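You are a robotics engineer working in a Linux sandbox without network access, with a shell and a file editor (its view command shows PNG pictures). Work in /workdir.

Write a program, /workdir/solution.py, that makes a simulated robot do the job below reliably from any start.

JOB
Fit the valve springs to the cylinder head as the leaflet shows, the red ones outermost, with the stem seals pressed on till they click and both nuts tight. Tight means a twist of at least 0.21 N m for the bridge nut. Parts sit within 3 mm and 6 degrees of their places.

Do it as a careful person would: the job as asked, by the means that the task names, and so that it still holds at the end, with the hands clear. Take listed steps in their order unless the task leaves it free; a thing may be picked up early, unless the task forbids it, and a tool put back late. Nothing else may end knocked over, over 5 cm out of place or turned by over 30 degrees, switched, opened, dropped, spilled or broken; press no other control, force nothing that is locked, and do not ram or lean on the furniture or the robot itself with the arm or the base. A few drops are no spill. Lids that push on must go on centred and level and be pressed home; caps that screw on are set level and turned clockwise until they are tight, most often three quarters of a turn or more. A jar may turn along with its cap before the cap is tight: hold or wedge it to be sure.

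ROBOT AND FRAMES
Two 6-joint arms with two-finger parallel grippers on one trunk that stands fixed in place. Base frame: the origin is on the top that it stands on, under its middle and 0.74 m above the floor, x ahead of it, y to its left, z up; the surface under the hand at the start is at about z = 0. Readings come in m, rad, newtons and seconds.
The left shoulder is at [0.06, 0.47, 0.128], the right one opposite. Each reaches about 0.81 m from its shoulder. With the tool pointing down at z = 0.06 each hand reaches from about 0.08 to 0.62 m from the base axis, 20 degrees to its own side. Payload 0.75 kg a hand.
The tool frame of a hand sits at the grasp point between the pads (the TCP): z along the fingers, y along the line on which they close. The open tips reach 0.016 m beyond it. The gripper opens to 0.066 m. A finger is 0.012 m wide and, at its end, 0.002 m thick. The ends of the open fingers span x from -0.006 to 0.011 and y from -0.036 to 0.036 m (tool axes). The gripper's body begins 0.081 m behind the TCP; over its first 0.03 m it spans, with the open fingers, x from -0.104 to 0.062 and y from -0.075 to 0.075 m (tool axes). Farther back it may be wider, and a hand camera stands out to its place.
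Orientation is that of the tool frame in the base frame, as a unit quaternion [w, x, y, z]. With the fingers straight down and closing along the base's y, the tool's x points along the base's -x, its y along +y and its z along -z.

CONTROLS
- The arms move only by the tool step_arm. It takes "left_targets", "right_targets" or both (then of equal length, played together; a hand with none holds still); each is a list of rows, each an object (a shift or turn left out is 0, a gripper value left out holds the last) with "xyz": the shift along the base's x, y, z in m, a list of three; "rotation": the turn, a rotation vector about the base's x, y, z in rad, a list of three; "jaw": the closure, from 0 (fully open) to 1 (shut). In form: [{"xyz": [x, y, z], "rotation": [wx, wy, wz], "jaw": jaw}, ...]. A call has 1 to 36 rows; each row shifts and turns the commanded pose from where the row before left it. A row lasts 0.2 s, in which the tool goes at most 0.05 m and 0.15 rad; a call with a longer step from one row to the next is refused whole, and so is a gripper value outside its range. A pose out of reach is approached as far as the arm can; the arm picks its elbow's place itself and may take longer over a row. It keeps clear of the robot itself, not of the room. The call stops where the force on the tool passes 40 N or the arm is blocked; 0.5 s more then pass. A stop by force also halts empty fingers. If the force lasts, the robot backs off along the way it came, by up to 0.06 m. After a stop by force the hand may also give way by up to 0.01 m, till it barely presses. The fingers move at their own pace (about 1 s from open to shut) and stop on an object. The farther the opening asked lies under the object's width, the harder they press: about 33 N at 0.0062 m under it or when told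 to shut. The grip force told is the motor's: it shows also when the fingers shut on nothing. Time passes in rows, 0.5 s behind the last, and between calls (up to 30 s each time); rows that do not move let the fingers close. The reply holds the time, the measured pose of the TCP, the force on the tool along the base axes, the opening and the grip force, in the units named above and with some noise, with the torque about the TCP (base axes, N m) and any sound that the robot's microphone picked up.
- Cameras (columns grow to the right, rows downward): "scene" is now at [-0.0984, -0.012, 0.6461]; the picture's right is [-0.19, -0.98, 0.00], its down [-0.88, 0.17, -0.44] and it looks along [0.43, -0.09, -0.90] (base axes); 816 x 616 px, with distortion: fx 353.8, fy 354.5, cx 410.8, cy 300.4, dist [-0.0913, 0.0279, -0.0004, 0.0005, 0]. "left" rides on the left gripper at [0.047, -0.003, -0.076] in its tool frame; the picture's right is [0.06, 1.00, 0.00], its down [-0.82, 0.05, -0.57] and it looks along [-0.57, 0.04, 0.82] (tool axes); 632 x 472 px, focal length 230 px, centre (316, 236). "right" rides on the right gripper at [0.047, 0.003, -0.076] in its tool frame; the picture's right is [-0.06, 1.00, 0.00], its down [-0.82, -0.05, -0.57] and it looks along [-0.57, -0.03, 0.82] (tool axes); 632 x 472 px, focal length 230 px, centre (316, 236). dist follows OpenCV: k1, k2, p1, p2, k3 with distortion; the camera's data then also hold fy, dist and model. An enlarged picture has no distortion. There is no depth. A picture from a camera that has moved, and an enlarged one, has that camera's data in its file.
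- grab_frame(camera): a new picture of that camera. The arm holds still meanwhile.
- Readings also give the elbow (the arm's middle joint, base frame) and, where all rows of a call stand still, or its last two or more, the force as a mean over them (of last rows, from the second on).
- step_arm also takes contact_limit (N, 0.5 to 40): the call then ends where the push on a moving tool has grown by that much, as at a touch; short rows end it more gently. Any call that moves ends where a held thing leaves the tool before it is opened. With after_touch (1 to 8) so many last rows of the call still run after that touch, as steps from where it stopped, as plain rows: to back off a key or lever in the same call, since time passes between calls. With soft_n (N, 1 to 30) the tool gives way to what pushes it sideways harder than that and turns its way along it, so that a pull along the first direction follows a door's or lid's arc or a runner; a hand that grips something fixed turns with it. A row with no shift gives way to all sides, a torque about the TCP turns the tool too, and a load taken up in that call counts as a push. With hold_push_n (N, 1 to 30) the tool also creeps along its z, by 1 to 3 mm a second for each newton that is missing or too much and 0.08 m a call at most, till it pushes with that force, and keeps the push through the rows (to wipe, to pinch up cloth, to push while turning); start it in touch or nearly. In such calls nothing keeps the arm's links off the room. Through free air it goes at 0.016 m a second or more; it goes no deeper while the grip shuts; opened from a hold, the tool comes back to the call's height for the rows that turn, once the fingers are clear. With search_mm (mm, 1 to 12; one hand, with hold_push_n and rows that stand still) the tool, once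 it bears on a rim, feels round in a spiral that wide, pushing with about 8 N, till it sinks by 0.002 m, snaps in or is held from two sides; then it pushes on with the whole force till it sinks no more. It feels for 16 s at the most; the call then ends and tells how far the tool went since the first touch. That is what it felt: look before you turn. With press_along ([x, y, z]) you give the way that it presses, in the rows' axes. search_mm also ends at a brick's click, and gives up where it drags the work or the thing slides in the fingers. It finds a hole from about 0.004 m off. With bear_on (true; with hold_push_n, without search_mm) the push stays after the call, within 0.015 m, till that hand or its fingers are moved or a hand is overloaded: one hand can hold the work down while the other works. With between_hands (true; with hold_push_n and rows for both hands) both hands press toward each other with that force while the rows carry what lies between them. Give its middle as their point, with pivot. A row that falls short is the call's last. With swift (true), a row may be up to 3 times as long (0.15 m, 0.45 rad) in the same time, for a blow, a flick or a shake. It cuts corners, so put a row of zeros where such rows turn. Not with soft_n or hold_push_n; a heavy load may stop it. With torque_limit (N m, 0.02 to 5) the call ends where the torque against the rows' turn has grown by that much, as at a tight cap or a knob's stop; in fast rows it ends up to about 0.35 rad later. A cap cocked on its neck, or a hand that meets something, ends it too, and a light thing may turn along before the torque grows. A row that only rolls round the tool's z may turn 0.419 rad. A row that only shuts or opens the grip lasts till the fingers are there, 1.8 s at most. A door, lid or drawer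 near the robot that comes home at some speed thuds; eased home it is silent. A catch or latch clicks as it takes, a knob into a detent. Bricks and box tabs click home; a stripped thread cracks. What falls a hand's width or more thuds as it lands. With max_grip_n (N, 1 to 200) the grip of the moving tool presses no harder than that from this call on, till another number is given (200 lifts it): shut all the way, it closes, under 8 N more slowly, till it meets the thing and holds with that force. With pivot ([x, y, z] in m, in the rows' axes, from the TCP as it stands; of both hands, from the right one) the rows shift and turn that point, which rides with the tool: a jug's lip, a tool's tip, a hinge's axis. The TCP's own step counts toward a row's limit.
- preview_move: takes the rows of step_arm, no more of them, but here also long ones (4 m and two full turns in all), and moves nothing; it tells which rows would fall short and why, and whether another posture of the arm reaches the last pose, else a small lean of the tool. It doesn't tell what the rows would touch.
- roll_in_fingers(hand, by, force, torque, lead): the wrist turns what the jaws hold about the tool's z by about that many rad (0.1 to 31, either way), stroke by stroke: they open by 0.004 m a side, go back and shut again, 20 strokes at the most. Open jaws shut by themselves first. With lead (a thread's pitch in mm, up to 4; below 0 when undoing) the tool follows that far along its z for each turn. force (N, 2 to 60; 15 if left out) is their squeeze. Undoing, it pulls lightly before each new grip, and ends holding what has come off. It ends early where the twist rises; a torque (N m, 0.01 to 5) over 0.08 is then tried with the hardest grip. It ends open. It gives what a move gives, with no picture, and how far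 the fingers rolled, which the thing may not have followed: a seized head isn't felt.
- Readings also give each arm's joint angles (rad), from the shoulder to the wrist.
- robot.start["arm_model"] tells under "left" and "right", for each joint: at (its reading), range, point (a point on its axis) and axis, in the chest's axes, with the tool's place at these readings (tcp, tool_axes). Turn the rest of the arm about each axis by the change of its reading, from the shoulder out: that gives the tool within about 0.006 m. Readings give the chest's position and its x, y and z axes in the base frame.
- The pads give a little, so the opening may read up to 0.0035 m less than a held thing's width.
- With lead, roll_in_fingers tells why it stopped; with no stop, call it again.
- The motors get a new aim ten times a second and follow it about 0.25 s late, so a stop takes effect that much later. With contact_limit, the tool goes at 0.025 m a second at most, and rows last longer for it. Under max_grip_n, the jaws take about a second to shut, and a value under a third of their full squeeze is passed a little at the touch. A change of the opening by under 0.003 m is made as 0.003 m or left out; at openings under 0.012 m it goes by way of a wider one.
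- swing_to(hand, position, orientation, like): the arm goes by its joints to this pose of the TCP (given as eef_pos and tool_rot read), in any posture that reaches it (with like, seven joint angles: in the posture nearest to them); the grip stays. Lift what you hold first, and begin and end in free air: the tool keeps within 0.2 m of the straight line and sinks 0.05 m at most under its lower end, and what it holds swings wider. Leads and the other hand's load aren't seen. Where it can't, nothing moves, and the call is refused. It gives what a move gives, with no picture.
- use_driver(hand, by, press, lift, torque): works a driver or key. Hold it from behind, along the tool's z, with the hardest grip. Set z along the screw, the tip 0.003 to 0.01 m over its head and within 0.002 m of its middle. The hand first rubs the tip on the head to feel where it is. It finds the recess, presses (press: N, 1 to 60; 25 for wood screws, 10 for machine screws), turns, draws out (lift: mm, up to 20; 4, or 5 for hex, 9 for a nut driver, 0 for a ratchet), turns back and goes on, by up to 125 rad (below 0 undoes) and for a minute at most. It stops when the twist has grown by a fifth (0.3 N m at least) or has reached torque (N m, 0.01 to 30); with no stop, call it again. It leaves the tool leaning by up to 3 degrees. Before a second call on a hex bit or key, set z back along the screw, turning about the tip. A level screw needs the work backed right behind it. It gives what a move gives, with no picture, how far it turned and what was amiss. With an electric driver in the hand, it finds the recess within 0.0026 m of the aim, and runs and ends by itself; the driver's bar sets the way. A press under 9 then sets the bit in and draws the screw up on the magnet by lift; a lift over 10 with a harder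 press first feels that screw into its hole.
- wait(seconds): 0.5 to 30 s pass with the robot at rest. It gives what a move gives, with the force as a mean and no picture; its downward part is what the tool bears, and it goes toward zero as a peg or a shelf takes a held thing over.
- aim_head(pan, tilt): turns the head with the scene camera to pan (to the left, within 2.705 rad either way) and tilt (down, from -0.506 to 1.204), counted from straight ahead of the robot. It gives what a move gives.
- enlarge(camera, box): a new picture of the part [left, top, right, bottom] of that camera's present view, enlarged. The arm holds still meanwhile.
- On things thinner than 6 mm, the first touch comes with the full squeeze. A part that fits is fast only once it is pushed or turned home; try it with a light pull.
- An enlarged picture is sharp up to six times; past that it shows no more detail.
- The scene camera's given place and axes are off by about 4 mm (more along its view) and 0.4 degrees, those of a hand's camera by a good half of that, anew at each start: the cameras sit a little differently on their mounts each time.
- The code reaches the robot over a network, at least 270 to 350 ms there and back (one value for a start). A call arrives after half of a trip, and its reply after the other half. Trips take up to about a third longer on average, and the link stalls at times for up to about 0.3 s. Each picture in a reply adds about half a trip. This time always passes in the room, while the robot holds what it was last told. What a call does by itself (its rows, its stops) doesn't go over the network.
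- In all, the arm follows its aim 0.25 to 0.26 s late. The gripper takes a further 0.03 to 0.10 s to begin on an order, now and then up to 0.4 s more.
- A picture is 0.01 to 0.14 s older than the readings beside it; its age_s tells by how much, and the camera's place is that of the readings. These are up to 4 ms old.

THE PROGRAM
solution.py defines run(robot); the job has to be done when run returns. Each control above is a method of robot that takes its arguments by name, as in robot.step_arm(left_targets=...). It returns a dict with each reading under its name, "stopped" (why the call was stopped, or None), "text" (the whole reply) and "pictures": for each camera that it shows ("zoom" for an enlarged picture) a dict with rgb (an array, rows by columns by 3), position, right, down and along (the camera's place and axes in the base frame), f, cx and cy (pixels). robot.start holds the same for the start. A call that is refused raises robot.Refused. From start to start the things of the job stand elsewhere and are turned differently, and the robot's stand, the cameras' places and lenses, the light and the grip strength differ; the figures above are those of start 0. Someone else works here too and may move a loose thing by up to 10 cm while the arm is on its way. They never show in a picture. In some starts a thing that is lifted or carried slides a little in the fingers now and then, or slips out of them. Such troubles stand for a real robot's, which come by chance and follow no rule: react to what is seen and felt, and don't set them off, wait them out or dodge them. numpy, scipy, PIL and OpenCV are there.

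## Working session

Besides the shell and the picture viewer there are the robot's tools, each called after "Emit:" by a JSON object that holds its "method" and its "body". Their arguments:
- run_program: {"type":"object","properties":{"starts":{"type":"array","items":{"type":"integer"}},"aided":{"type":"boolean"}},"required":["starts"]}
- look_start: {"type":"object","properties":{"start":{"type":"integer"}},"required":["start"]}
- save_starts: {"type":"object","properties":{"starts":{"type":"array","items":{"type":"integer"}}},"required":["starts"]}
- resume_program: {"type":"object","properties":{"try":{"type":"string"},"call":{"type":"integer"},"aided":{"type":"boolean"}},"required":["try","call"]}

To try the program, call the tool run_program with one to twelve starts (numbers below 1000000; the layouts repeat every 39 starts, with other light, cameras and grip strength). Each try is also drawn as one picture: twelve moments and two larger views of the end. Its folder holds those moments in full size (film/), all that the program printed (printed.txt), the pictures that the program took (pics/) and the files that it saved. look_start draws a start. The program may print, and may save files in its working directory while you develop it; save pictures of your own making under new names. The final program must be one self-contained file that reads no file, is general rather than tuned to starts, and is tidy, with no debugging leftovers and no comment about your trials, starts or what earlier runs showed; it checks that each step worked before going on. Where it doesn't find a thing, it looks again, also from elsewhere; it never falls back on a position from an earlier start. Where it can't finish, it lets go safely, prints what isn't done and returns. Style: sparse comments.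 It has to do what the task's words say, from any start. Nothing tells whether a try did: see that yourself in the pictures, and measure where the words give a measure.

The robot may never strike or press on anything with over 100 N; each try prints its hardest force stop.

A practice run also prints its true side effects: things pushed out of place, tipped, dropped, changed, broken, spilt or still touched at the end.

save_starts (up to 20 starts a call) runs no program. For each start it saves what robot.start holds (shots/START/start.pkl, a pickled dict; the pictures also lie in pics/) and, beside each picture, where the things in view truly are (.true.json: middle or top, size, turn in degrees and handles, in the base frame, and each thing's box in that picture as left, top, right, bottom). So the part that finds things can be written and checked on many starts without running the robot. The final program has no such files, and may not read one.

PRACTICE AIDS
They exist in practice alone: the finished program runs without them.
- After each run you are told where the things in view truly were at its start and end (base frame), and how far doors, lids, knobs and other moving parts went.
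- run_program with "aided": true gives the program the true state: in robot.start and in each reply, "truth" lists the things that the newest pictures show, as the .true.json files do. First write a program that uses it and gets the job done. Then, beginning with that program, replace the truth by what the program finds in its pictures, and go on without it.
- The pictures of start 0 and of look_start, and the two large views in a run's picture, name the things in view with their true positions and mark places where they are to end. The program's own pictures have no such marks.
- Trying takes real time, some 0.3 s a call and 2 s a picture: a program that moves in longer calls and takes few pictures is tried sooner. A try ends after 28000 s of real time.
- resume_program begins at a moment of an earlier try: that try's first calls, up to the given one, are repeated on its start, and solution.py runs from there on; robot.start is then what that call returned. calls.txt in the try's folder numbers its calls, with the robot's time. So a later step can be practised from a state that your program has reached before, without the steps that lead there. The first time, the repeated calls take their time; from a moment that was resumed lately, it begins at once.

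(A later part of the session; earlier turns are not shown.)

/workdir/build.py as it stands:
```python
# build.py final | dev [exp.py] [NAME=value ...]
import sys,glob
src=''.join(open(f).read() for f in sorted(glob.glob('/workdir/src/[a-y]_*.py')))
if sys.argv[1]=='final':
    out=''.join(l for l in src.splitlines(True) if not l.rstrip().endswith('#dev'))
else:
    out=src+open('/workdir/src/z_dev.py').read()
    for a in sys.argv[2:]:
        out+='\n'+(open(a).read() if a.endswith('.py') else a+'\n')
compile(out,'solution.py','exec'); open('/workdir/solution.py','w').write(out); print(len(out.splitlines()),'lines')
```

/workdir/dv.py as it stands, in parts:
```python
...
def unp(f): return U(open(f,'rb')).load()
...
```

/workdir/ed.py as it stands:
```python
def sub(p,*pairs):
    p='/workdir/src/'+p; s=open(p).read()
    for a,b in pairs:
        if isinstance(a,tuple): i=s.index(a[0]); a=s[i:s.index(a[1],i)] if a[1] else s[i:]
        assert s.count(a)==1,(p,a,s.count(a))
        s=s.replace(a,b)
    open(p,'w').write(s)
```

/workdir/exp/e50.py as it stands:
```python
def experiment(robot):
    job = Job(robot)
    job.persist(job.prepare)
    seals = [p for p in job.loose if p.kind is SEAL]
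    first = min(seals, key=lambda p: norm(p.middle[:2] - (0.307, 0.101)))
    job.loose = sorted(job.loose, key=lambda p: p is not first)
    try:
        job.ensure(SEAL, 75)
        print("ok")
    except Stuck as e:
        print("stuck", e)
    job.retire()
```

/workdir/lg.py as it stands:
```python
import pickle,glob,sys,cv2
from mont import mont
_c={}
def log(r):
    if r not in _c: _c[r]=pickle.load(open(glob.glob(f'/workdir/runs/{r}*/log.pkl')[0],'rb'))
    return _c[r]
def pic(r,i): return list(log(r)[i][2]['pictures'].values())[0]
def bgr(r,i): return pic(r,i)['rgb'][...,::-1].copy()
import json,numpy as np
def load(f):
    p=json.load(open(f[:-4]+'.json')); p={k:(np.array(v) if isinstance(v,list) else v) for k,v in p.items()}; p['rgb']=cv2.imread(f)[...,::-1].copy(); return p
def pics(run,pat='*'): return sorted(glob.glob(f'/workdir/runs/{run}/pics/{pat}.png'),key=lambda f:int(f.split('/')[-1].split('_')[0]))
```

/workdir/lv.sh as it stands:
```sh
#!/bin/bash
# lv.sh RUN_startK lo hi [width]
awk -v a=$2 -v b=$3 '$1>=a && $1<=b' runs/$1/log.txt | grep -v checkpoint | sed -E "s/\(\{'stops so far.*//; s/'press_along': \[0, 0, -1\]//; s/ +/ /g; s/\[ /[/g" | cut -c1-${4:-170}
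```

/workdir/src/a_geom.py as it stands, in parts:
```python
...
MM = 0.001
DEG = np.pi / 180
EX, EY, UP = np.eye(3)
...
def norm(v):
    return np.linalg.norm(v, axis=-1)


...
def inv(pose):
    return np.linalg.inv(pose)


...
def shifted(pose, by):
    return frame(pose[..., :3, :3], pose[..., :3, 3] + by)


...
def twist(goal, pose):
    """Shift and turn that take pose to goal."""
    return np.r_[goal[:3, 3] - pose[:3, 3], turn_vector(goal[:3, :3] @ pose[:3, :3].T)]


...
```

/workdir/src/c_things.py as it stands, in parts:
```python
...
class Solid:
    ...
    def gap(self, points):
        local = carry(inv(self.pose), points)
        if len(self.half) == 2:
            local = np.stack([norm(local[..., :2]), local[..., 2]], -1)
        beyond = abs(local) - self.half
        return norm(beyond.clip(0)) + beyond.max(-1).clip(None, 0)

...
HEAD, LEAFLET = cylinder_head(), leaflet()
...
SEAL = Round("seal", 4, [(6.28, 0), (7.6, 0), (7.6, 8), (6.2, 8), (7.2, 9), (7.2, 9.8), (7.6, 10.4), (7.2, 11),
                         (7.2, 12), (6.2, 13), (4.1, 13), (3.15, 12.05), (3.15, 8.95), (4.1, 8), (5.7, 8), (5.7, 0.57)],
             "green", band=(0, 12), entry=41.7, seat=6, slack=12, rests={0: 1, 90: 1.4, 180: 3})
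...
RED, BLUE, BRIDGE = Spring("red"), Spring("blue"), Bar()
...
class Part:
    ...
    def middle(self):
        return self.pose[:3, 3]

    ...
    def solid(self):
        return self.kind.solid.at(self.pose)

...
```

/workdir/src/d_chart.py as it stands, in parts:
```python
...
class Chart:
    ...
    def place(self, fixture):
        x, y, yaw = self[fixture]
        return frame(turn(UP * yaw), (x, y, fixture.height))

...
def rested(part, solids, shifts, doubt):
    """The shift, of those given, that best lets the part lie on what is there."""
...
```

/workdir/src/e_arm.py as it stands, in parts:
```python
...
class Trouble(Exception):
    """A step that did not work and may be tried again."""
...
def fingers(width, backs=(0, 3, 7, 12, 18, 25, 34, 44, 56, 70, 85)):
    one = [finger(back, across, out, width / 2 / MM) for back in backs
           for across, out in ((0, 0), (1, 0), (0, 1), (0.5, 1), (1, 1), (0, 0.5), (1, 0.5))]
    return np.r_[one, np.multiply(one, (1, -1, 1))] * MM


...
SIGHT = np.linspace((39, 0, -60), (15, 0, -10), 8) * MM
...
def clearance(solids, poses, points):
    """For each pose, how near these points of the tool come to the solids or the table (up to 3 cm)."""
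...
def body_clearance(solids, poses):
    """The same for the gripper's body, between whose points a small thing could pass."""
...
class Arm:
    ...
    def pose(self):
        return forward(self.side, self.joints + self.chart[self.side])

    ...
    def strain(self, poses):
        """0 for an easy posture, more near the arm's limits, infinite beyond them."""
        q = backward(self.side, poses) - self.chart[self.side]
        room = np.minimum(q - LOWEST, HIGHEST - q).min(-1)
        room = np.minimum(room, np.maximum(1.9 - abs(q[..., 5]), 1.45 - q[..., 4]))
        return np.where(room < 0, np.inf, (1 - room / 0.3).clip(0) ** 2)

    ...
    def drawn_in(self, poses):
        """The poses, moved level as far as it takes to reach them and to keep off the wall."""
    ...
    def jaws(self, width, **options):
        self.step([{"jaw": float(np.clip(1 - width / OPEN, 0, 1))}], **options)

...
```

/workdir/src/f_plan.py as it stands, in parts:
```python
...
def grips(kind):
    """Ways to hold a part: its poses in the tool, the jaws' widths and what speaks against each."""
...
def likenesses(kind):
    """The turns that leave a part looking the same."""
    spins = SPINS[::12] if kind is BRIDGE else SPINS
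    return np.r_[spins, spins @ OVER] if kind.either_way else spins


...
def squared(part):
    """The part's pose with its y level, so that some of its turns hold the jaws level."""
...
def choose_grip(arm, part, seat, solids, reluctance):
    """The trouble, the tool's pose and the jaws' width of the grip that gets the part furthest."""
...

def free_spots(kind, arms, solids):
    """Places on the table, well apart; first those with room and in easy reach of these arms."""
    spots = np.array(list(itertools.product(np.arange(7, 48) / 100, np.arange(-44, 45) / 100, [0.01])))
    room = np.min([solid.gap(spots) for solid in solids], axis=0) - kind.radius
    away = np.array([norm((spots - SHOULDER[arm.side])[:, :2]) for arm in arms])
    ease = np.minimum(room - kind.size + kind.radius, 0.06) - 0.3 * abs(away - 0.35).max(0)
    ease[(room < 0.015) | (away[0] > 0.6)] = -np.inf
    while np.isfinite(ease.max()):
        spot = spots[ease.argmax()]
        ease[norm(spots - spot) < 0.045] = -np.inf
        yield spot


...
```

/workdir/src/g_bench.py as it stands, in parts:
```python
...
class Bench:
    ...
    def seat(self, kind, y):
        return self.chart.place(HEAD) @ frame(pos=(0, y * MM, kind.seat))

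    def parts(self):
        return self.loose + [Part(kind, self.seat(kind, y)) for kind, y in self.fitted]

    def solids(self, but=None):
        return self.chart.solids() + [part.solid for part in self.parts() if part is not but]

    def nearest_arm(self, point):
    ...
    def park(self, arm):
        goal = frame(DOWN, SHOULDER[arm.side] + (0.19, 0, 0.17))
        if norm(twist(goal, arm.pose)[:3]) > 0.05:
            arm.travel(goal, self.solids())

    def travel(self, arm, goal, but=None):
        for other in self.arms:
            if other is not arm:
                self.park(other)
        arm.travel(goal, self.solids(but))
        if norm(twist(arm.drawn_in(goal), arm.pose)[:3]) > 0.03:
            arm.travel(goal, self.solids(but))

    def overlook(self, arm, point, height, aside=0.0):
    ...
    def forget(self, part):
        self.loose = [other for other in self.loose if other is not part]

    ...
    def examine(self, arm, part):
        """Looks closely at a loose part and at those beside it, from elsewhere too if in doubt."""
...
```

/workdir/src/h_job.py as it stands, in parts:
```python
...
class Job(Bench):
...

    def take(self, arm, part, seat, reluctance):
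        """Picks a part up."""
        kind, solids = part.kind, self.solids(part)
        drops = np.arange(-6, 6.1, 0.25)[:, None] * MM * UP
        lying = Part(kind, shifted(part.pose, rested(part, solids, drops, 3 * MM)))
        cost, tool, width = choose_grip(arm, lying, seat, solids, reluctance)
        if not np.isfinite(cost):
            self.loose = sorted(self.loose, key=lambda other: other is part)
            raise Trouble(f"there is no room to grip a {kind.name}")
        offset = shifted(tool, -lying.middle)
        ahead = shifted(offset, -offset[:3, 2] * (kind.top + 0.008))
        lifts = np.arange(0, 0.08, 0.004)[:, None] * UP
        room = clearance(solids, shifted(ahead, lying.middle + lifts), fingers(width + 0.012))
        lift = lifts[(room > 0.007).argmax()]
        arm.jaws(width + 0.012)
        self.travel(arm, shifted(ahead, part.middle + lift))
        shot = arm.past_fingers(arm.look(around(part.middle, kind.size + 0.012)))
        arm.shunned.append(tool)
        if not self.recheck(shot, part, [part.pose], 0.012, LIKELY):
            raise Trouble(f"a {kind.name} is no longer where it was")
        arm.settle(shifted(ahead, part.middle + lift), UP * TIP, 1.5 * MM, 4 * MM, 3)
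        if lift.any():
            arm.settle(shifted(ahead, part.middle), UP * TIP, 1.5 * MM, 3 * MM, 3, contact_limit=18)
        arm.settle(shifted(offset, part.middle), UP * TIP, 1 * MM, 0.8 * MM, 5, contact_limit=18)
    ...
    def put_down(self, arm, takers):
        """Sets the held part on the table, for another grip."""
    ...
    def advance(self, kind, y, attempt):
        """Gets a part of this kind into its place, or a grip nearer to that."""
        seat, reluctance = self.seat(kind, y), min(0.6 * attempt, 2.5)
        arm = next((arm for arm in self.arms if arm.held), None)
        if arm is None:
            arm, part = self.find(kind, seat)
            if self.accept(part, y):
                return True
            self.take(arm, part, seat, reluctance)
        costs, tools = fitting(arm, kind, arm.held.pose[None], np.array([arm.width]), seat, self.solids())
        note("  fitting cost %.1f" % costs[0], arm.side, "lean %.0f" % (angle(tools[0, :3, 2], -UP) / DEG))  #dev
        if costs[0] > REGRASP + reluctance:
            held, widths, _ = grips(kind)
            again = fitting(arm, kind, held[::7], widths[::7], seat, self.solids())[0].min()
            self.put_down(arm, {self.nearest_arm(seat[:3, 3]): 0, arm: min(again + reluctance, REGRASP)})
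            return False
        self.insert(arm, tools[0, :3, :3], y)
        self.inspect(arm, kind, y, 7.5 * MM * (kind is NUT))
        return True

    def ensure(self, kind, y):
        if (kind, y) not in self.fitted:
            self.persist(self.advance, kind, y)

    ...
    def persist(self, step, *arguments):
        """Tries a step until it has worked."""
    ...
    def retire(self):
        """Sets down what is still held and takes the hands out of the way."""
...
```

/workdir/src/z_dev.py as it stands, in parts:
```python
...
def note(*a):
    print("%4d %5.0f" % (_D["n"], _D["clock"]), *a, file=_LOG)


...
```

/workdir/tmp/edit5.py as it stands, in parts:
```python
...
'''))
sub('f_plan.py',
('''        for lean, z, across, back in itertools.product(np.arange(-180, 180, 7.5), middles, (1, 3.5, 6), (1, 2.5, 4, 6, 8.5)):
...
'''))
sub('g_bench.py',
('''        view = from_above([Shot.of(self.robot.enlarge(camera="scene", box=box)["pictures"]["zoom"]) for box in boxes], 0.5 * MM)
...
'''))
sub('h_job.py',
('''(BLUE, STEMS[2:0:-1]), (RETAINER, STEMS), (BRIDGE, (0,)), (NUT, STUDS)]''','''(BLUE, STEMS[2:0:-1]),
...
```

```bash
cd /workdir; ./lv.sh 031_start118 40 75 170
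```

```text
 40 64 > step l 9 [2. -30.8 -41.9] pos [295.8 236.1 113.4] F [0. -0.3 0.9] w 36.0 
 41 64 sight spring board 0.54 13 [0.05 -0.91 -0.31 0.2 0.5 0.4 ]
 41 64 offsets [-1.45 0.72 -0.57 3.21 0.2 -2. ] [0.32 -0.05 -0. ] [-5.42 0.82 1.69 3.95 -3.41 -3.2 ]
 41 64 found bridge 0.44 [418.0 -334.0 20.4] t1
 41 64 found red spring 0.26 [340.5 133.5 34.2] t2
 41 64 found red spring 0.25 [422.7 189.7 12.4] t90
 41 64 found blue spring 0.30 [286.1 194.9 34.0] t179
 41 64 found blue spring 0.26 [352.3 182.3 34.5] t177
 41 64 found seal 0.32 [326.8 268.2 20.3] t2
 41 64 found seal 0.29 [265.9 311.7 6.3] t2
 41 64 found seal 0.25 [303.3 101.1 7.2] t91
 41 64 found seal 0.24 [401.7 144.3 6.7] t1
 41 64 found nut 0.23 [357.4 -440.4 21.9] t0
 41 64 found nut 0.16 [247.6 -503.1 7.7] t1
 41 64 found retainer 0.39 [362.9 -218.4 8.3] t28
 41 64 found retainer 0.39 [285.1 -315.5 19.1] t1
 41 64 found retainer 0.39 [296.7 -471.4 19.1] t1
 41 64 found retainer 0.36 [473.1 -315.2 4.8] t1
 41 64 ##### advance seal 75 attempt 0
 42 77 > step l 1 [0. 0. 0.] 0.24242424242424243 pos [295. 236.3 111.7] F [0.4 0.6 0.3] w 49.9 
 43 80 > step l 13 [-9.1 -106.3 -13.1] pos [284.8 134. 95.7] F [-2.6 4.2 -1.2] w 49.9 
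 44 80 sight head 0.54 7 [1.45 0.1 -0.06 0.17 0.01 0.11]
 44 80 sight spring board 0.54 13 [-0.5 -0.25 -1.2 0.26 -1.82 0.27]
 45 80 recheck seal 0.35 [303.0 100.8 8.1] t90 moved [-0.28 -0.32 0.9 ]
 45 80 over seat [-18.39 75.69 -76.35] tilt 89.8
 45 80 grip seal tilt 90 lean 40 [3.1 0. 14.5] cost 5.2 [1. 4. 4.6 inf]
 46 84 > step l 1 [0. 0. 0.] 0.5878787878787879 pos [284.7 133.5 95.9] F [-2.9 3.9 -0.2] w 26.9 
 47 91 > step l 32 [3.8 -9.4 -64.4] pos [288.8 118.4 35.7] F [0.4 -0.3 2.3] w 26.9 
 48 91 recheck seal 0.27 [303.2 101.1 8.1] t90 moved [0.25 0.26 -0.03]
 49 93 > step l 2 [2.7 1.9 7.7] pos [291.5 121.5 35.4] F [1.5 -4.5 -1.5] w 26.9 
 50 95 > step l 2 [-2.2 0.6 -15.3] {'contact_limit': 18} pos [291.2 121.2 28.3] F [0.9 -0.5 1.4] w 26.9 
 51 96 > step l 3 [12.8 -8.5 -6.4] {'contact_limit': 18} pos [298.5 113.7 21.7] F [-3.2 4.2 6.9] w 26.9 
 52 98 > step l 2 [-1.3 5.7 -5.9] {'contact_limit': 18} pos [299.4 113.6 21.4] F [-3. 0.4 7.3] w 27.6 
 53 99 > step l 2 [-2.5 1.9 -3.7] {'contact_limit': 18} pos [299.3 113.6 21.4] F [-0.2 -1. 9.7] w 27.8 
 54 100 > step l 2 [-0.2 1.5 -2.7] {'contact_limit': 18} pos [299.3 113.5 21.4] F [-2.8 1.4 13.6] w 27.6 
 55 101 > step l 2 [-0.5 1.6 -2.6] {'contact_limit': 18} pos [299.2 113.3 21.4] F [-5.3 2.7 15.2] w 27.4 
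 55 101 miss [-0.69 2.83 -4.44 10.9 0.82 -1.36]
 55 101 TROUBLE the left hand does not get at a seal
 56 102 > step l 1 [0. 0. 0.] 0.5242424242424243 pos [299.4 113.7 21.1] F [-3.5 0.9 17.4] w 30.7 
 57 104 > step l 5 [1.4 -7.7 43.4] pos [296.4 120.3 37.6] F [-0.2 -0.6 -3. ] w 31.4 
 58 106 > step l 3 [0.8 -7.9 13.2] pos [298.9 114.4 49.3] F [1.6 0.4 -2.5] w 31.4 
 59 106 > step r 1 [0. 0. 0.] 0.39393939393939403 pos [252.2 -467.3 302.7] F [-1.2 1. -1.9] w 40.1 
 59 106 ##### advance seal 75 attempt 1
 60 108 > step l 1 [0. 0. 0.] 0.24242424242424243 pos [299.7 115.9 49.6] F [-3.5 8. 1.1] w 49.0 
 61 116 > step l 33 [-11.8 22.7 38.2] pos [285.2 133.4 95.4] F [-2.4 2.4 -1. ] w 50.4 
 62 116 sight head 0.55 7 [0.13 0.14 0.83 0.01 0.12 0.05]
 62 116 sight spring board 0.55 13 [0.09 0.7 -1.05 0.42 -1.37 -0.03]
 63 116 recheck seal 0.34 [302.7 100.9 8.4] t90 moved [-0.54 -0.17 0.3 ]
 63 116 over seat [-18.64 75.73 -76.09] tilt 89.8
 63 116 grip seal tilt 90 lean 40 [3.1 0. 14.5] cost 7.0 [1. 4.6 5.2 inf]
 64 119 > step l 1 [0. 0. 0.] 0.5878787878787879 pos [285.5 132.5 96.3] F [-3.7 4.2 -0.5] w 27.4 
 65 126 > step l 32 [0.8 -10.2 -64. ] pos [290.1 119.7 37.2] F [0.1 -0.8 1.4] w 27.4 
 66 126 recheck seal 0.23 [303.5 101.1 8.4] t90 moved [0.85 0.24 -0.04]
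 67 129 > step l 3 [0.3 1.4 -9.1] {'contact_limit': 18} pos [291.2 122.3 27.6] F [0.2 0.3 2.6] w 27.4 
 68 130 > step l 3 [13.1 -9. -5.9] {'contact_limit': 18} pos [298.3 114. 21.6] F [-3.9 3.8 5.2] w 27.6 
 69 132 > step l 2 [-2.4 6.7 -7.3] {'contact_limit': 18} pos [299.6 113.3 21.3] F [-1.9 -2.5 7.9] w 28.1 
 70 133 > step l 2 [-2.6 0.6 -2.4] {'contact_limit': 18} pos [299.4 113.6 21.4] F [0.4 -2.4 7.8] w 28.3 
 71 134 > step l 2 [1.2 2.2 -2.5] {'contact_limit': 18} pos [299.4 113.7 21.2] F [-2.9 1.1 11.5] w 28.1 
 72 135 > step l 2 [-0.5 1.8 -2.6] {'contact_limit': 18} pos [299.5 113.8 21.1] F [-0.5 -2.1 13.6] w 28.3 
 72 135 miss [-0.81 2.46 -4.02 11.56 7.42 1.89]
 73 137 > step l 1 [0. 0. 0.] 1.0 pos [298.8 114.3 21.7] F [-5.7 3.8 17.2] w 10.3 
 73 137 closed 10.3 force [-5.7 3.8 17.2]
 74 138 > step l 7 [0.5 -7.5 44.1] pos [297. 119.4 21.5] F [0.2 -2.7 -1.9] w 0.0 stopped in row 3 (left hand): the held thing left the tool; the commanded pose is now the
 74 138 TROUBLE a seal slipped out of the left hand
 75 140 > step l 5 [0.4 -2.7 35.3] pos [295. 119.8 48.2] F [-0.6 -0.9 -3.3] w 0.0 
```

```bash
cd /workdir; ls runs/031_start118/cp_*; cat > tmp/t1.py <<'E'
from dv import *
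job,n,_=unp('runs/031_start118/cp_adv_seal75_1.pkl')
arm=job.arms[0]; arm.shunned=[]
part=min([p for p in job.loose if p.kind is SEAL],key=lambda p:norm(p.middle[:2]-(0.305,0.1)))
print(part,part.pose[:3,2],job.chart.place(HEAD)[:3,3])
red=min([p for p in job.loose if p.kind is RED],key=lambda p:norm(p.middle-part.middle))
for drop in (None,red):
    job.loose=[p for p in job.loose if p is not drop]
    solids=job.solids(part)
    held,widths,flaws=grips(SEAL)
    lying=Part(SEAL,shifted(part.pose,rested(part,solids,np.arange(-6,6.1,0.25)[:,None]*MM*UP,3*MM)))
    tools=((squared(lying)@likenesses(SEAL))[None]@inv(held)[:,None])
    for w in set(widths):
        T=tools[widths==w].reshape(-1,4,4); H=np.repeat(held[widths==w],tools.shape[1],0); F=np.repeat(flaws[widths==w],tools.shape[1])
        lean=np.arccos(-T[:,2,2].clip(-1,1))/DEG; ok=(lean<57); T,H,F,lean=T[ok],H[ok],F[ok],lean[ok]
        st=arm.strain(T); tb=clearance([],T,fingers(w+0.005,(0,)))/MM; fc=clearance(solids,T,fingers(w+0.005))/MM; fo=clearance(solids,T,fingers(w+0.012))/MM; bc=body_clearance(solids,T)/MM; sg=clearance(solids,T,SIGHT)/MM
        ok=np.isfinite(st)&(tb>-0.8)&(bc>2)
        print('width',w,'drop',drop,ok.sum())
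        for i in np.flatnonzero(ok)[np.argsort(-fc[ok])][:6]:
            print('  z',T[i,:3,2].round(2),'y',T[i,:3,1].round(2),'held',(H[i,:3,3]/MM).round(1),'flaw %.1f strain %.1f table %.1f fing %.1f open %.1f body %.0f sight %.0f'%(F[i],st[i],tb[i],fc[i],fo[i],bc[i],sg[i]))
    print(choose_grip(arm,lying,job.seat(SEAL,75),solids,0)[0])
E
./py tmp/t1.py
```

```text
runs/031_start118/cp_adv_seal75_0.pkl
runs/031_start118/cp_adv_seal75_1.pkl
runs/031_start118/cp_adv_seal75_2.pkl
runs/031_start118/cp_hover_sea75.pkl
runs/031_start118/cp_pre__0.pkl
seal 0.27 [303.2 101.1 8.1] t90 [-0.97   0.242  0.007] [ 0.321 -0.05   0.072]
width 0.013000000000000001 drop None 14
  z [-0.12 -0.49 -0.87] y [ 0.97 -0.24 -0.  ] held [ 6.   0.  18.8] flaw 1.5 strain 0.0 table 10.0 fing -3.9 open -4.2 body 6 sight 16
  z [-0.12 -0.49 -0.87] y [ 0.97 -0.24 -0.  ] held [ 6.   0.  15.8] flaw 1.2 strain 0.0 table 7.4 fing -4.0 open -4.4 body 3 sight 15
  z [-0.12 -0.49 -0.87] y [ 0.97 -0.24 -0.  ] held [ 3.5  0.  15.8] flaw 1.0 strain 0.0 table 6.1 fing -4.5 open -4.7 body 3 sight 13
  z [-0.12 -0.49 -0.87] y [ 0.97 -0.24 -0.  ] held [ 3.5  0.  18.8] flaw 1.3 strain 0.0 table 8.7 fing -5.8 open -6.2 body 5 sight 14
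  z [-0.12 -0.49 -0.87] y [-0.97  0.24  0.  ] held [ 1.   0.  12.8] flaw 0.9 strain 0.0 table 4.8 fing -7.0 open -7.2 body 15 sight 23
  z [-0.12 -0.49 -0.87] y [ 0.97 -0.24 -0.  ] held [ 1.   0.  18.8] flaw 1.5 strain 0.0 table 7.5 fing -7.6 open -8.1 body 4 sight 12
width 0.0152 drop None 213
  z [ 0.54 -0.35 -0.77] y [ 0.23  0.94 -0.26] held [ 6.4  0.  14.5] flaw 0.9 strain 0.6 table 3.4 fing -0.7 open -3.7 body 6 sight 21
  z [ 0.43 -0.34 -0.84] y [ 0.23  0.94 -0.26] held [ 1.4  0.  14.6] flaw 0.4 strain 0.9 table 1.1 fing -0.7 open -3.6 body 7 sight 22
  z [ 0.43 -0.34 -0.84] y [ 0.23  0.94 -0.26] held [ 6.4  0.  14.6] flaw 0.9 strain 0.9 table 3.5 fing -0.7 open -3.6 body 7 sight 22
  z [ 0.43 -0.34 -0.84] y [-0.23 -0.94  0.26] held [ 5.6  0.  14.6] flaw 0.4 strain 0.9 table 1.1 fing -0.7 open -3.6 body 7 sight 26
  z [ 0.43 -0.34 -0.84] y [-0.23 -0.94  0.26] held [ 0.6  0.  14.6] flaw 0.8 strain 0.9 table 3.5 fing -0.7 open -3.6 body 7 sight 28
  z [ 0.54 -0.35 -0.77] y [-0.23 -0.94  0.26] held [ 5.6  0.  14.5] flaw 0.4 strain 0.6 table 0.4 fing -0.8 open -3.8 body 6 sight 26
  grip seal tilt 90 lean 40 [ 3.103  0.    14.496] cost 4.9 [1.  4.  4.6 inf]
5.975807470141504
width 0.013000000000000001 drop red spring 0.26 [340.5 133.5 34.2] t2 14
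  z [-0.12 -0.49 -0.87] y [ 0.97 -0.24 -0.  ] held [ 1.   0.  18.8] flaw 1.5 strain 0.0 table 7.5 fing 7.5 open 6.9 body 4 sight 12
  z [-0.12 -0.49 -0.87] y [-0.97  0.24  0.  ] held [ 6.   0.  18.8] flaw 1.5 strain 0.0 table 7.5 fing 6.0 open 5.5 body 18 sight 29
  z [-0.12 -0.49 -0.87] y [ 0.97 -0.24 -0.  ] held [ 3.5  0.  18.8] flaw 1.3 strain 0.0 table 8.7 fing 5.6 open 4.8 body 5 sight 14
  z [-0.12 -0.49 -0.87] y [-0.97  0.24  0.  ] held [ 3.5  0.  18.8] flaw 1.3 strain 0.0 table 8.7 fing 5.6 open 4.8 body 20 sight 29
  z [-0.12 -0.49 -0.87] y [-0.97  0.24  0.  ] held [ 6.   0.  15.8] flaw 1.2 strain 0.0 table 4.9 fing 4.9 open 4.8 body 16 sight 26
  z [-0.12 -0.49 -0.87] y [ 0.97 -0.24 -0.  ] held [ 3.5  0.  15.8] flaw 1.0 strain 0.0 table 6.1 fing 4.1 open 3.3 body 3 sight 13
width 0.0152 drop red spring 0.26 [340.5 133.5 34.2] t2 213
  z [ 0.54 -0.35 -0.77] y [ 0.23  0.94 -0.26] held [ 6.4  0.  14.5] flaw 0.9 strain 0.6 table 3.4 fing -0.7 open -3.7 body 6 sight 21
  z [ 0.43 -0.34 -0.84] y [ 0.23  0.94 -0.26] held [ 1.4  0.  14.6] flaw 0.4 strain 0.9 table 1.1 fing -0.7 open -3.6 body 7 sight 22
  z [ 0.43 -0.34 -0.84] y [ 0.23  0.94 -0.26] held [ 6.4  0.  14.6] flaw 0.9 strain 0.9 table 3.5 fing -0.7 open -3.6 body 7 sight 22
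  z [ 0.43 -0.34 -0.84] y [-0.23 -0.94  0.26] held [ 5.6  0.  14.6] flaw 0.4 strain 0.9 table 1.1 fing -0.7 open -3.6 body 7 sight 26
  z [ 0.43 -0.34 -0.84] y [-0.23 -0.94  0.26] held [ 0.6  0.  14.6] flaw 0.8 strain 0.9 table 3.5 fing -0.7 open -3.6 body 7 sight 28
  z [ 0.54 -0.35 -0.77] y [-0.23 -0.94  0.26] held [ 5.6  0.  14.5] flaw 0.4 strain 0.6 table 0.4 fing -0.8 open -3.8 body 6 sight 26
  grip seal tilt 90 lean 30 [ 3.5  0.  12.8] cost 1.2 [inf inf 4.2 inf]
5.449884081687587
```

```bash
cd /workdir; mkdir -p old/c8; cp src/*.py old/c8/; grep -n "solids(\|but" src/[d-h]_*.py | grep -v "self.solids()" | cut -c1-170
cat > tmp/ed1.py <<'E'
from ed import sub
sub('g_bench.py',
('''    def solids(self, but=None):
        return self.chart.solids() + [part.solid for part in self.parts() if part is not but]
''','''    def solids(self, *but):
        return self.chart.solids() + [part.solid for part in self.parts() if part not in but]
'''),
('''    def travel(self, arm, goal, but=None):''','''    def travel(self, arm, goal):'''),
('''        arm.travel(goal, self.solids(but))
        if norm(twist(arm.drawn_in(goal), arm.pose)[:3]) > 0.03:
            arm.travel(goal, self.solids(but))
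''','''        arm.travel(goal, self.solids())
        if norm(twist(arm.drawn_in(goal), arm.pose)[:3]) > 0.03:
            arm.travel(goal, self.solids())
'''))
sub('f_plan.py',
('''def free_spots(''','''def opened(tool, width, solids):
    """The tool's pose and the jaws' opening that keep each finger as far off the part as there is room for."""
    plays = np.array([6, 4.5, 3, 1.5]) * MM
    room = [[clearance(solids, tool[None], points)[0] for points in np.split(fingers(width + 2 * play), 2)]
            for play in plays]
    one, other = plays[(np.minimum(room, 1.5 * MM) + 0.4 * plays[:, None]).argmax(0)]
    note("  plays", one * 1e3, other * 1e3, np.array(room).T * 1e3) if one + other < 0.0115 else 0  #dev
    return shifted(tool, tool[:3, 1] * (one - other) / 2), width + one + other


def free_spots('''))
sub('h_job.py',
('''    def take(self, arm, part, seat, reluctance):
        """Picks a part up."""
        kind, solids = part.kind, self.solids(part)
        drops = np.arange(-6, 6.1, 0.25)[:, None] * MM * UP
        lying = Part(kind, shifted(part.pose, rested(part, solids, drops, 3 * MM)))
''','''    def grounded(self, part):
        """The part at the height at which it rests on what is under it."""
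        drops = np.arange(-6, 6.1, 0.25)[:, None] * MM * UP
        return Part(part.kind, shifted(part.pose, rested(part, self.solids(part), drops, 3 * MM)))

    def first_to_take(self, arm, part, seat, reluctance):
        """The part, or a loose one that is in the way of a good grip on it."""
        def cost(other):
            solids = self.solids(part, other)
            return choose_grip(arm, self.grounded(part), seat, solids, reluctance)[0] + 1.5 * (other is not part)

        beside = [other for other in self.loose if other is not part and other.solid.gap(part.hull).min() < 0.04]
        first = min([part] + beside, key=cost) if beside else part
        note("  first", first) if beside else 0  #dev
        if first is not part and not self.examine(arm, first):
            self.forget(first)
            raise Trouble(f"a {first.kind.name} is no longer where it was")
        return first

    def take(self, arm, part, seat, reluctance):
        """Picks a part up."""
        kind, solids, lying = part.kind, self.solids(part), self.grounded(part)
'''),
('''        offset = shifted(tool, -lying.middle)
''','''        tool, opening = opened(tool, width, solids)
        offset = shifted(tool, -lying.middle)
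'''),
('''fingers(width + 0.012))
        lift = lifts[(room > 0.007).argmax()]
        arm.jaws(width + 0.012)
''','''fingers(opening))
        lift = lifts[(room > 0.007).argmax()]
        arm.jaws(opening)
'''),
('''            arm.jaws(width + 0.012)
            raise Trouble(f"the fingers missed''','''            arm.jaws(opening)
            raise Trouble(f"the fingers missed'''),
('''            self.take(arm, part, seat, reluctance)
        costs, tools''','''            self.take(arm, self.first_to_take(arm, part, seat, reluctance) if attempt else part, seat, reluctance)
        if arm.held.kind is not kind:
            self.put_down(arm, {arm: 0})
            return False
        costs, tools'''))
E
./py tmp/ed1.py && ./py build.py dev exp/e50.py
```

```text
src/d_chart.py:55:    def solids(self):
src/g_bench.py:30:    def solids(self, but=None):
src/g_bench.py:31:        return self.chart.solids() + [part.solid for part in self.parts() if part is not but]
src/g_bench.py:41:    def travel(self, arm, goal, but=None):
src/g_bench.py:45:        arm.travel(goal, self.solids(but))
src/g_bench.py:47:            arm.travel(goal, self.solids(but))
src/g_bench.py:197:            goal = next((goal for goal in viewpoints(arm, part, self.solids(part))
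src/g_bench.py:227:        keep("recheck", shot, part, poses, span, self.solids(part))  #dev
src/g_bench.py:228:        seen = recognise(shot, part.kind, poses, span, self.solids(part), 8)
src/h_job.py:30:        kind, solids = part.kind, self.solids(part)
2172 lines
```

Emit:
{"method": "run_program", "body": {"starts": [118,1,40,79,157,196], "aided": true}}

```text
start 118: the program ran to its end; ended at 142 s after 73 calls; force stops 0; side effects: none; picture: runs/032_start118/film.png
truly, at the start (base frame, m): red valve spring middle [0.426, 0.19, 0.013], turned -90.0 degrees; spring retainer middle [0.478, -0.315, 0.005], turned 137.0 degrees; blue valve spring middle [0.356, 0.182, 0.034], turned -107.0 degrees; spring retainer middle [0.367, -0.219, 0.008], turned -65.0 degrees; blue valve spring middle [0.289, 0.195, 0.034], turned 176.0 degrees; spring retainer middle [0.29, -0.316, 0.019], turned 171.0 degrees; red valve spring middle [0.344, 0.134, 0.034], turned 1.0 degrees; spring retainer middle [0.302, -0.472, 0.019], turned -23.0 degrees; spring bridge middle [0.424, -0.335, 0.019], turned -90.0 degrees; stem seal middle [0.405, 0.145, 0.007], turned -50.0 degrees; stem seal middle [0.33, 0.268, 0.021], turned 100.0 degrees; stem seal middle [0.269, 0.311, 0.007], turned 12.0 degrees; stem seal middle [0.307, 0.101, 0.007], turned -104.0 degrees; bridge nut middle [0.253, -0.504, 0.008], turned -18.0 degrees; bridge nut middle [0.363, -0.441, 0.022], turned 130.0 degrees; spring board middle [0.335, 0.236, 0.01], turned -91.0 degrees
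truly, at the end (base frame, m): red valve spring middle [0.426, 0.19, 0.013], turned -90.0 degrees; spring retainer middle [0.478, -0.315, 0.005], turned 137.0 degrees; blue valve spring middle [0.356, 0.182, 0.034], turned -107.0 degrees; spring retainer middle [0.367, -0.219, 0.008], turned -65.0 degrees; blue valve spring middle [0.312, 0.176, 0.034], turned 174.0 degrees; spring retainer middle [0.29, -0.316, 0.019], turned 171.0 degrees; red valve spring middle [0.344, 0.134, 0.034], turned 1.0 degrees; spring retainer middle [0.302, -0.472, 0.019], turned -23.0 degrees; spring bridge middle [0.424, -0.335, 0.019], turned -90.0 degrees; stem seal middle [0.405, 0.145, 0.007], turned -50.0 degrees; stem seal middle [0.33, 0.268, 0.021], turned 100.0 degrees; stem seal middle [0.269, 0.311, 0.007], turned 12.0 degrees; stem seal middle [0.325, 0.025, 0.086], turned 22.0 degrees; bridge nut middle [0.253, -0.504, 0.008], turned -18.0 degrees; bridge nut middle [0.363, -0.441, 0.022], turned 130.0 degrees; retainer board middle [0.365, -0.365, 0.011], turned -90.0 degrees
ok

start 1: the program ran to its end; ended at 142 s after 72 calls; force stops 0; side effects: none; picture: runs/032_start1/film.png
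truly, at the start (base frame, m): red valve spring middle [0.426, 0.19, 0.013], turned -90.0 degrees; spring retainer middle [0.478, -0.315, 0.005], turned 137.0 degrees; blue valve spring middle [0.356, 0.183, 0.034], turned -107.0 degrees; spring retainer middle [0.368, -0.219, 0.008], turned -65.0 degrees; blue valve spring middle [0.289, 0.195, 0.034], turned 177.0 degrees; spring retainer middle [0.29, -0.316, 0.019], turned 171.0 degrees; red valve spring middle [0.344, 0.134, 0.034], turned 1.0 degrees; spring retainer middle [0.302, -0.472, 0.019], turned -23.0 degrees; spring bridge middle [0.424, -0.335, 0.019], turned -90.0 degrees; stem seal middle [0.405, 0.145, 0.007], turned -50.0 degrees; stem seal middle [0.33, 0.268, 0.021], turned 100.0 degrees; stem seal middle [0.268, 0.311, 0.007], turned 12.0 degrees; stem seal middle [0.307, 0.101, 0.007], turned -104.0 degrees; bridge nut middle [0.253, -0.504, 0.008], turned -17.0 degrees; bridge nut middle [0.363, -0.441, 0.022], turned 130.0 degrees; twin head middle [0.325, -0.05, 0.071], turned -90.0 degrees
truly, at the end (base frame, m): red valve spring middle [0.426, 0.19, 0.013], turned -90.0 degrees; spring retainer middle [0.478, -0.315, 0.005], turned 137.0 degrees; blue valve spring middle [0.356, 0.183, 0.034], turned -107.0 degrees; spring retainer middle [0.368, -0.219, 0.008], turned -65.0 degrees; blue valve spring middle [0.289, 0.195, 0.034], turned 177.0 degrees; spring retainer middle [0.29, -0.316, 0.019], turned 171.0 degrees; red valve spring middle [0.344, 0.134, 0.034], turned 1.0 degrees; spring retainer middle [0.302, -0.472, 0.019], turned -23.0 degrees; spring bridge middle [0.424, -0.335, 0.019], turned -90.0 degrees; stem seal middle [0.405, 0.145, 0.007], turned -50.0 degrees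; stem seal middle [0.33, 0.268, 0.021], turned 100.0 degrees; stem seal middle [0.268, 0.311, 0.007], turned 12.0 degrees; stem seal middle [0.325, 0.025, 0.086], turned 19.0 degrees; bridge nut middle [0.253, -0.504, 0.008], turned -17.0 degrees; bridge nut middle [0.363, -0.441, 0.022], turned 130.0 degrees; retainer board middle [0.365, -0.365, 0.011], turned -90.0 degrees
ok

start 40: the program ran to its end; ended at 157 s after 81 calls; force stops 0; side effects: none; picture: runs/032_start40/film.png
truly, at the start (base frame, m): red valve spring middle [0.426, 0.19, 0.013], turned -90.0 degrees; spring retainer middle [0.478, -0.315, 0.005], turned 137.0 degrees; blue valve spring middle [0.356, 0.182, 0.034], turned -107.0 degrees; spring retainer middle [0.367, -0.219, 0.008], turned -65.0 degrees; blue valve spring middle [0.289, 0.195, 0.034], turned 176.0 degrees; spring retainer middle [0.29, -0.316, 0.019], turned 171.0 degrees; red valve spring middle [0.344, 0.134, 0.034], turned 1.0 degrees; spring retainer middle [0.302, -0.472, 0.019], turned -23.0 degrees; spring bridge middle [0.424, -0.335, 0.019], turned -90.0 degrees; stem seal middle [0.405, 0.145, 0.007], turned -50.0 degrees; stem seal middle [0.33, 0.268, 0.021], turned 100.0 degrees; stem seal middle [0.269, 0.311, 0.007], turned 12.0 degrees; stem seal middle [0.307, 0.101, 0.007], turned -104.0 degrees; bridge nut middle [0.253, -0.504, 0.008], turned -18.0 degrees; bridge nut middle [0.363, -0.441, 0.022], turned 130.0 degrees; twin head middle [0.325, -0.05, 0.071], turned -90.0 degrees
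truly, at the end (base frame, m): red valve spring middle [0.426, 0.19, 0.013], turned -90.0 degrees; spring retainer middle [0.478, -0.315, 0.005], turned 137.0 degrees; blue valve spring middle [0.356, 0.182, 0.034], turned -107.0 degrees; spring retainer middle [0.367, -0.219, 0.008], turned -65.0 degrees; blue valve spring middle [0.312, 0.175, 0.034], turned 171.0 degrees; spring retainer middle [0.29, -0.316, 0.019], turned 171.0 degrees; red valve spring middle [0.344, 0.134, 0.034], turned 1.0 degrees; spring retainer middle [0.302, -0.472, 0.019], turned -23.0 degrees; spring bridge middle [0.424, -0.335, 0.019], turned -90.0 degrees; stem seal middle [0.405, 0.145, 0.007], turned -50.0 degrees; stem seal middle [0.33, 0.268, 0.021], turned 100.0 degrees; stem seal middle [0.269, 0.311, 0.007], turned 12.0 degrees; stem seal middle [0.325, 0.025, 0.086], turned 11.0 degrees; bridge nut middle [0.253, -0.504, 0.008], turned -18.0 degrees; bridge nut middle [0.363, -0.441, 0.022], turned 130.0 degrees; retainer board middle [0.365, -0.365, 0.011], turned -90.0 degrees
ok

start 79: the program ran to its end; ended at 145 s after 76 calls; force stops 0; side effects: none; picture: runs/032_start79/film.png
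truly, at the start (base frame, m): red valve spring middle [0.426, 0.19, 0.013], turned -90.0 degrees; spring retainer middle [0.478, -0.315, 0.005], turned 137.0 degrees; blue valve spring middle [0.356, 0.182, 0.034], turned -107.0 degrees; spring retainer middle [0.367, -0.219, 0.008], turned -65.0 degrees; blue valve spring middle [0.289, 0.195, 0.034], turned 176.0 degrees; spring retainer middle [0.29, -0.316, 0.019], turned 171.0 degrees; red valve spring middle [0.344, 0.134, 0.034], turned 1.0 degrees; spring retainer middle [0.302, -0.472, 0.019], turned -23.0 degrees; spring bridge middle [0.424, -0.335, 0.019], turned -90.0 degrees; stem seal middle [0.405, 0.145, 0.007], turned -50.0 degrees; stem seal middle [0.33, 0.268, 0.021], turned 100.0 degrees; stem seal middle [0.269, 0.311, 0.007], turned 12.0 degrees; stem seal middle [0.307, 0.101, 0.007], turned -104.0 degrees; bridge nut middle [0.253, -0.504, 0.008], turned -18.0 degrees; bridge nut middle [0.363, -0.441, 0.022], turned 130.0 degrees; spring board middle [0.335, 0.236, 0.01], turned -91.0 degrees
truly, at the end (base frame, m): red valve spring middle [0.426, 0.19, 0.013], turned -90.0 degrees; spring retainer middle [0.478, -0.315, 0.005], turned 137.0 degrees; blue valve spring middle [0.356, 0.182, 0.034], turned -107.0 degrees; spring retainer middle [0.367, -0.219, 0.008], turned -65.0 degrees; blue valve spring middle [0.289, 0.195, 0.034], turned 176.0 degrees; spring retainer middle [0.29, -0.316, 0.019], turned 171.0 degrees; red valve spring middle [0.344, 0.134, 0.034], turned 1.0 degrees; spring retainer middle [0.302, -0.472, 0.019], turned -23.0 degrees; spring bridge middle [0.424, -0.335, 0.019], turned -90.0 degrees; stem seal middle [0.405, 0.145, 0.007], turned -50.0 degrees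; stem seal middle [0.33, 0.268, 0.021], turned 100.0 degrees; stem seal middle [0.269, 0.311, 0.007], turned 12.0 degrees; stem seal middle [0.325, 0.025, 0.086], turned 18.0 degrees; bridge nut middle [0.253, -0.504, 0.008], turned -18.0 degrees; bridge nut middle [0.363, -0.441, 0.022], turned 130.0 degrees; retainer board middle [0.365, -0.365, 0.011], turned -90.0 degrees
ok

start 157: the program ran to its end; ended at 148 s after 79 calls; force stops 0; side effects: none; picture: runs/032_start157/film.png
truly, at the start (base frame, m): red valve spring middle [0.426, 0.19, 0.013], turned -90.0 degrees; spring retainer middle [0.478, -0.315, 0.005], turned 137.0 degrees; blue valve spring middle [0.356, 0.182, 0.034], turned -107.0 degrees; spring retainer middle [0.367, -0.219, 0.008], turned -65.0 degrees; blue valve spring middle [0.289, 0.195, 0.034], turned 176.0 degrees; spring retainer middle [0.29, -0.316, 0.019], turned 171.0 degrees; red valve spring middle [0.344, 0.134, 0.034], turned 1.0 degrees; spring retainer middle [0.302, -0.472, 0.019], turned -23.0 degrees; spring bridge middle [0.424, -0.335, 0.019], turned -90.0 degrees; stem seal middle [0.405, 0.145, 0.007], turned -50.0 degrees; stem seal middle [0.33, 0.268, 0.021], turned 100.0 degrees; stem seal middle [0.269, 0.311, 0.007], turned 12.0 degrees; stem seal middle [0.307, 0.101, 0.007], turned -104.0 degrees; bridge nut middle [0.253, -0.504, 0.008], turned -18.0 degrees; bridge nut middle [0.363, -0.441, 0.022], turned 130.0 degrees; twin head middle [0.325, -0.05, 0.071], turned -90.0 degrees
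truly, at the end (base frame, m): red valve spring middle [0.426, 0.19, 0.013], turned -90.0 degrees; spring retainer middle [0.478, -0.315, 0.005], turned 137.0 degrees; blue valve spring middle [0.356, 0.182, 0.034], turned -107.0 degrees; spring retainer middle [0.367, -0.219, 0.008], turned -65.0 degrees; blue valve spring middle [0.289, 0.195, 0.034], turned 176.0 degrees; spring retainer middle [0.29, -0.316, 0.019], turned 171.0 degrees; red valve spring middle [0.344, 0.134, 0.034], turned 1.0 degrees; spring retainer middle [0.302, -0.472, 0.019], turned -23.0 degrees; spring bridge middle [0.424, -0.335, 0.019], turned -90.0 degrees; stem seal middle [0.405, 0.145, 0.007], turned -50.0 degrees; stem seal middle [0.33, 0.268, 0.021], turned 100.0 degrees; stem seal middle [0.269, 0.311, 0.007], turned 12.0 degrees; stem seal middle [0.325, 0.025, 0.086], turned 21.0 degrees; bridge nut middle [0.253, -0.504, 0.008], turned -18.0 degrees; bridge nut middle [0.363, -0.441, 0.022], turned 130.0 degrees; retainer board middle [0.365, -0.365, 0.011], turned -90.0 degrees
ok

start 196: the program ran to its end; ended at 146 s after 75 calls; force stops 0; side effects: none; picture: runs/032_start196/film.png
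truly, at the start (base frame, m): red valve spring middle [0.426, 0.19, 0.013], turned -90.0 degrees; spring retainer middle [0.478, -0.315, 0.005], turned 137.0 degrees; blue valve spring middle [0.356, 0.182, 0.034], turned -107.0 degrees; spring retainer middle [0.367, -0.219, 0.008], turned -65.0 degrees; blue valve spring middle [0.289, 0.195, 0.034], turned 176.0 degrees; spring retainer middle [0.29, -0.316, 0.019], turned 171.0 degrees; red valve spring middle [0.344, 0.134, 0.034], turned 1.0 degrees; spring retainer middle [0.302, -0.472, 0.019], turned -23.0 degrees; spring bridge middle [0.424, -0.335, 0.019], turned -90.0 degrees; stem seal middle [0.405, 0.145, 0.007], turned -50.0 degrees; stem seal middle [0.33, 0.268, 0.021], turned 100.0 degrees; stem seal middle [0.269, 0.311, 0.007], turned 12.0 degrees; stem seal middle [0.307, 0.101, 0.007], turned -104.0 degrees; bridge nut middle [0.253, -0.504, 0.008], turned -18.0 degrees; bridge nut middle [0.363, -0.441, 0.022], turned 130.0 degrees; twin head middle [0.325, -0.05, 0.071], turned -90.0 degrees
truly, at the end (base frame, m): red valve spring middle [0.426, 0.19, 0.013], turned -90.0 degrees; spring retainer middle [0.478, -0.315, 0.005], turned 137.0 degrees; blue valve spring middle [0.356, 0.182, 0.034], turned -107.0 degrees; spring retainer middle [0.367, -0.219, 0.008], turned -65.0 degrees; blue valve spring middle [0.289, 0.195, 0.034], turned 176.0 degrees; spring retainer middle [0.29, -0.316, 0.019], turned 171.0 degrees; red valve spring middle [0.344, 0.134, 0.034], turned 1.0 degrees; spring retainer middle [0.302, -0.472, 0.019], turned -23.0 degrees; spring bridge middle [0.424, -0.335, 0.019], turned -90.0 degrees; stem seal middle [0.405, 0.145, 0.007], turned -50.0 degrees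; stem seal middle [0.33, 0.268, 0.021], turned 100.0 degrees; stem seal middle [0.269, 0.311, 0.007], turned 12.0 degrees; stem seal middle [0.325, 0.025, 0.086], turned 13.0 degrees; bridge nut middle [0.253, -0.504, 0.008], turned -18.0 degrees; bridge nut middle [0.363, -0.441, 0.022], turned 130.0 degrees; retainer board middle [0.365, -0.365, 0.011], turned -90.0 degrees
ok
```

```bash
cd /workdir; for k in 118 1 40 79 157 196; do echo == $k; grep -E "TROUBLE|grip seal|plays|miss|closed|first" runs/032_start$k/log.txt | cut -c1-140; done
cat > exp/e51.py <<'E'
def experiment(robot):
    job = Job(robot)
    job.persist(job.prepare)
    seals = [p for p in job.loose if p.kind is SEAL]
    first = min(seals, key=lambda p: norm(p.middle[:2] - (0.307, 0.101)))
    job.loose = [first] + [p for p in job.loose if p.kind is not SEAL]
    real = job.take
    def take(arm, part, seat, reluctance):
        job.take = real
        arm.shunned.append(choose_grip(arm, job.grounded(part), seat, job.solids(part), reluctance)[1])
        raise Trouble("forced")
    job.take = take
    try:
        job.ensure(SEAL, 75)
        print("ok")
    except Stuck as e:
        print("stuck", e)
    job.retire()
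E
./py build.py dev exp/e51.py
```

```text
== 118
  45    84   grip seal tilt 90 lean 40 [ 3.1  0.  14.5] cost 5.4 [1.  4.  4.6 inf]
  45    84   plays 1.5 1.5 [[-4.08 -2.71 -1.55 -0.15]
  51   100   miss [ 0.27  0.46 -0.2   0.42  0.1  -0.4 ]
  52   102   closed 13.9 force [0.5 1.  0.7]
== 1
  45    85   grip seal tilt 90 lean 40 [ 3.1  0.  14.5] cost 5.3 [1.  4.  4.6 inf]
  45    85   plays 1.5 1.5 [[-3.89 -2.51 -1.36  0.05]
  51   101   miss [-1.08 -0.52  0.82 -0.32  4.7   0.48]
  52   102   closed 14.1 force [-1.   4.1  0.4]
== 40
  45    86   grip seal tilt 90 lean 40 [ 3.1  0.  14.5] cost 5.1 [1.  4.  4.6 inf]
  45    86   plays 1.5 1.5 [[-3.79 -2.41 -1.26  0.14]
  55   108   miss [-1.34  0.36 -0.76  6.92  3.7   1.2 ]
  56   109   closed 13.9 force [0.6 0.1 0.8]
== 79
  45    81   grip seal tilt 90 lean 40 [ 3.1  0.  14.5] cost 5.0 [1.  4.  4.6 inf]
  45    81   plays 1.5 1.5 [[-3.93 -2.55 -1.4   0.01]
  52    98   miss [-0.02 -0.25 -0.24 -2.31 -3.2  -1.86]
  53   100   closed 14.1 force [-1.5  4.1  1.7]
== 157
  45    81   grip seal tilt 90 lean 40 [ 3.1  0.  14.5] cost 4.7 [1.  4.  4.6 inf]
  45    81   plays 1.5 1.5 [[-3.66 -2.3  -1.14  0.26]
  53   100   miss [-0.85 -0.21 -0.27  3.4   1.63 -1.14]
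  54   101   closed 14.0 force [-0.7  0.3  0.4]
== 196
  45    84   grip seal tilt 90 lean 40 [ 3.1  0.  14.5] cost 4.9 [1.  4.  4.6 inf]
  45    84   plays 1.5 1.5 [[-3.95 -2.57 -1.42 -0.02]
  53   103   miss [-0.7   0.01 -0.7   4.26  1.35 -4.4 ]
  54   104   closed 14.1 force [-1.4  3.2  0.7]
2178 lines
```

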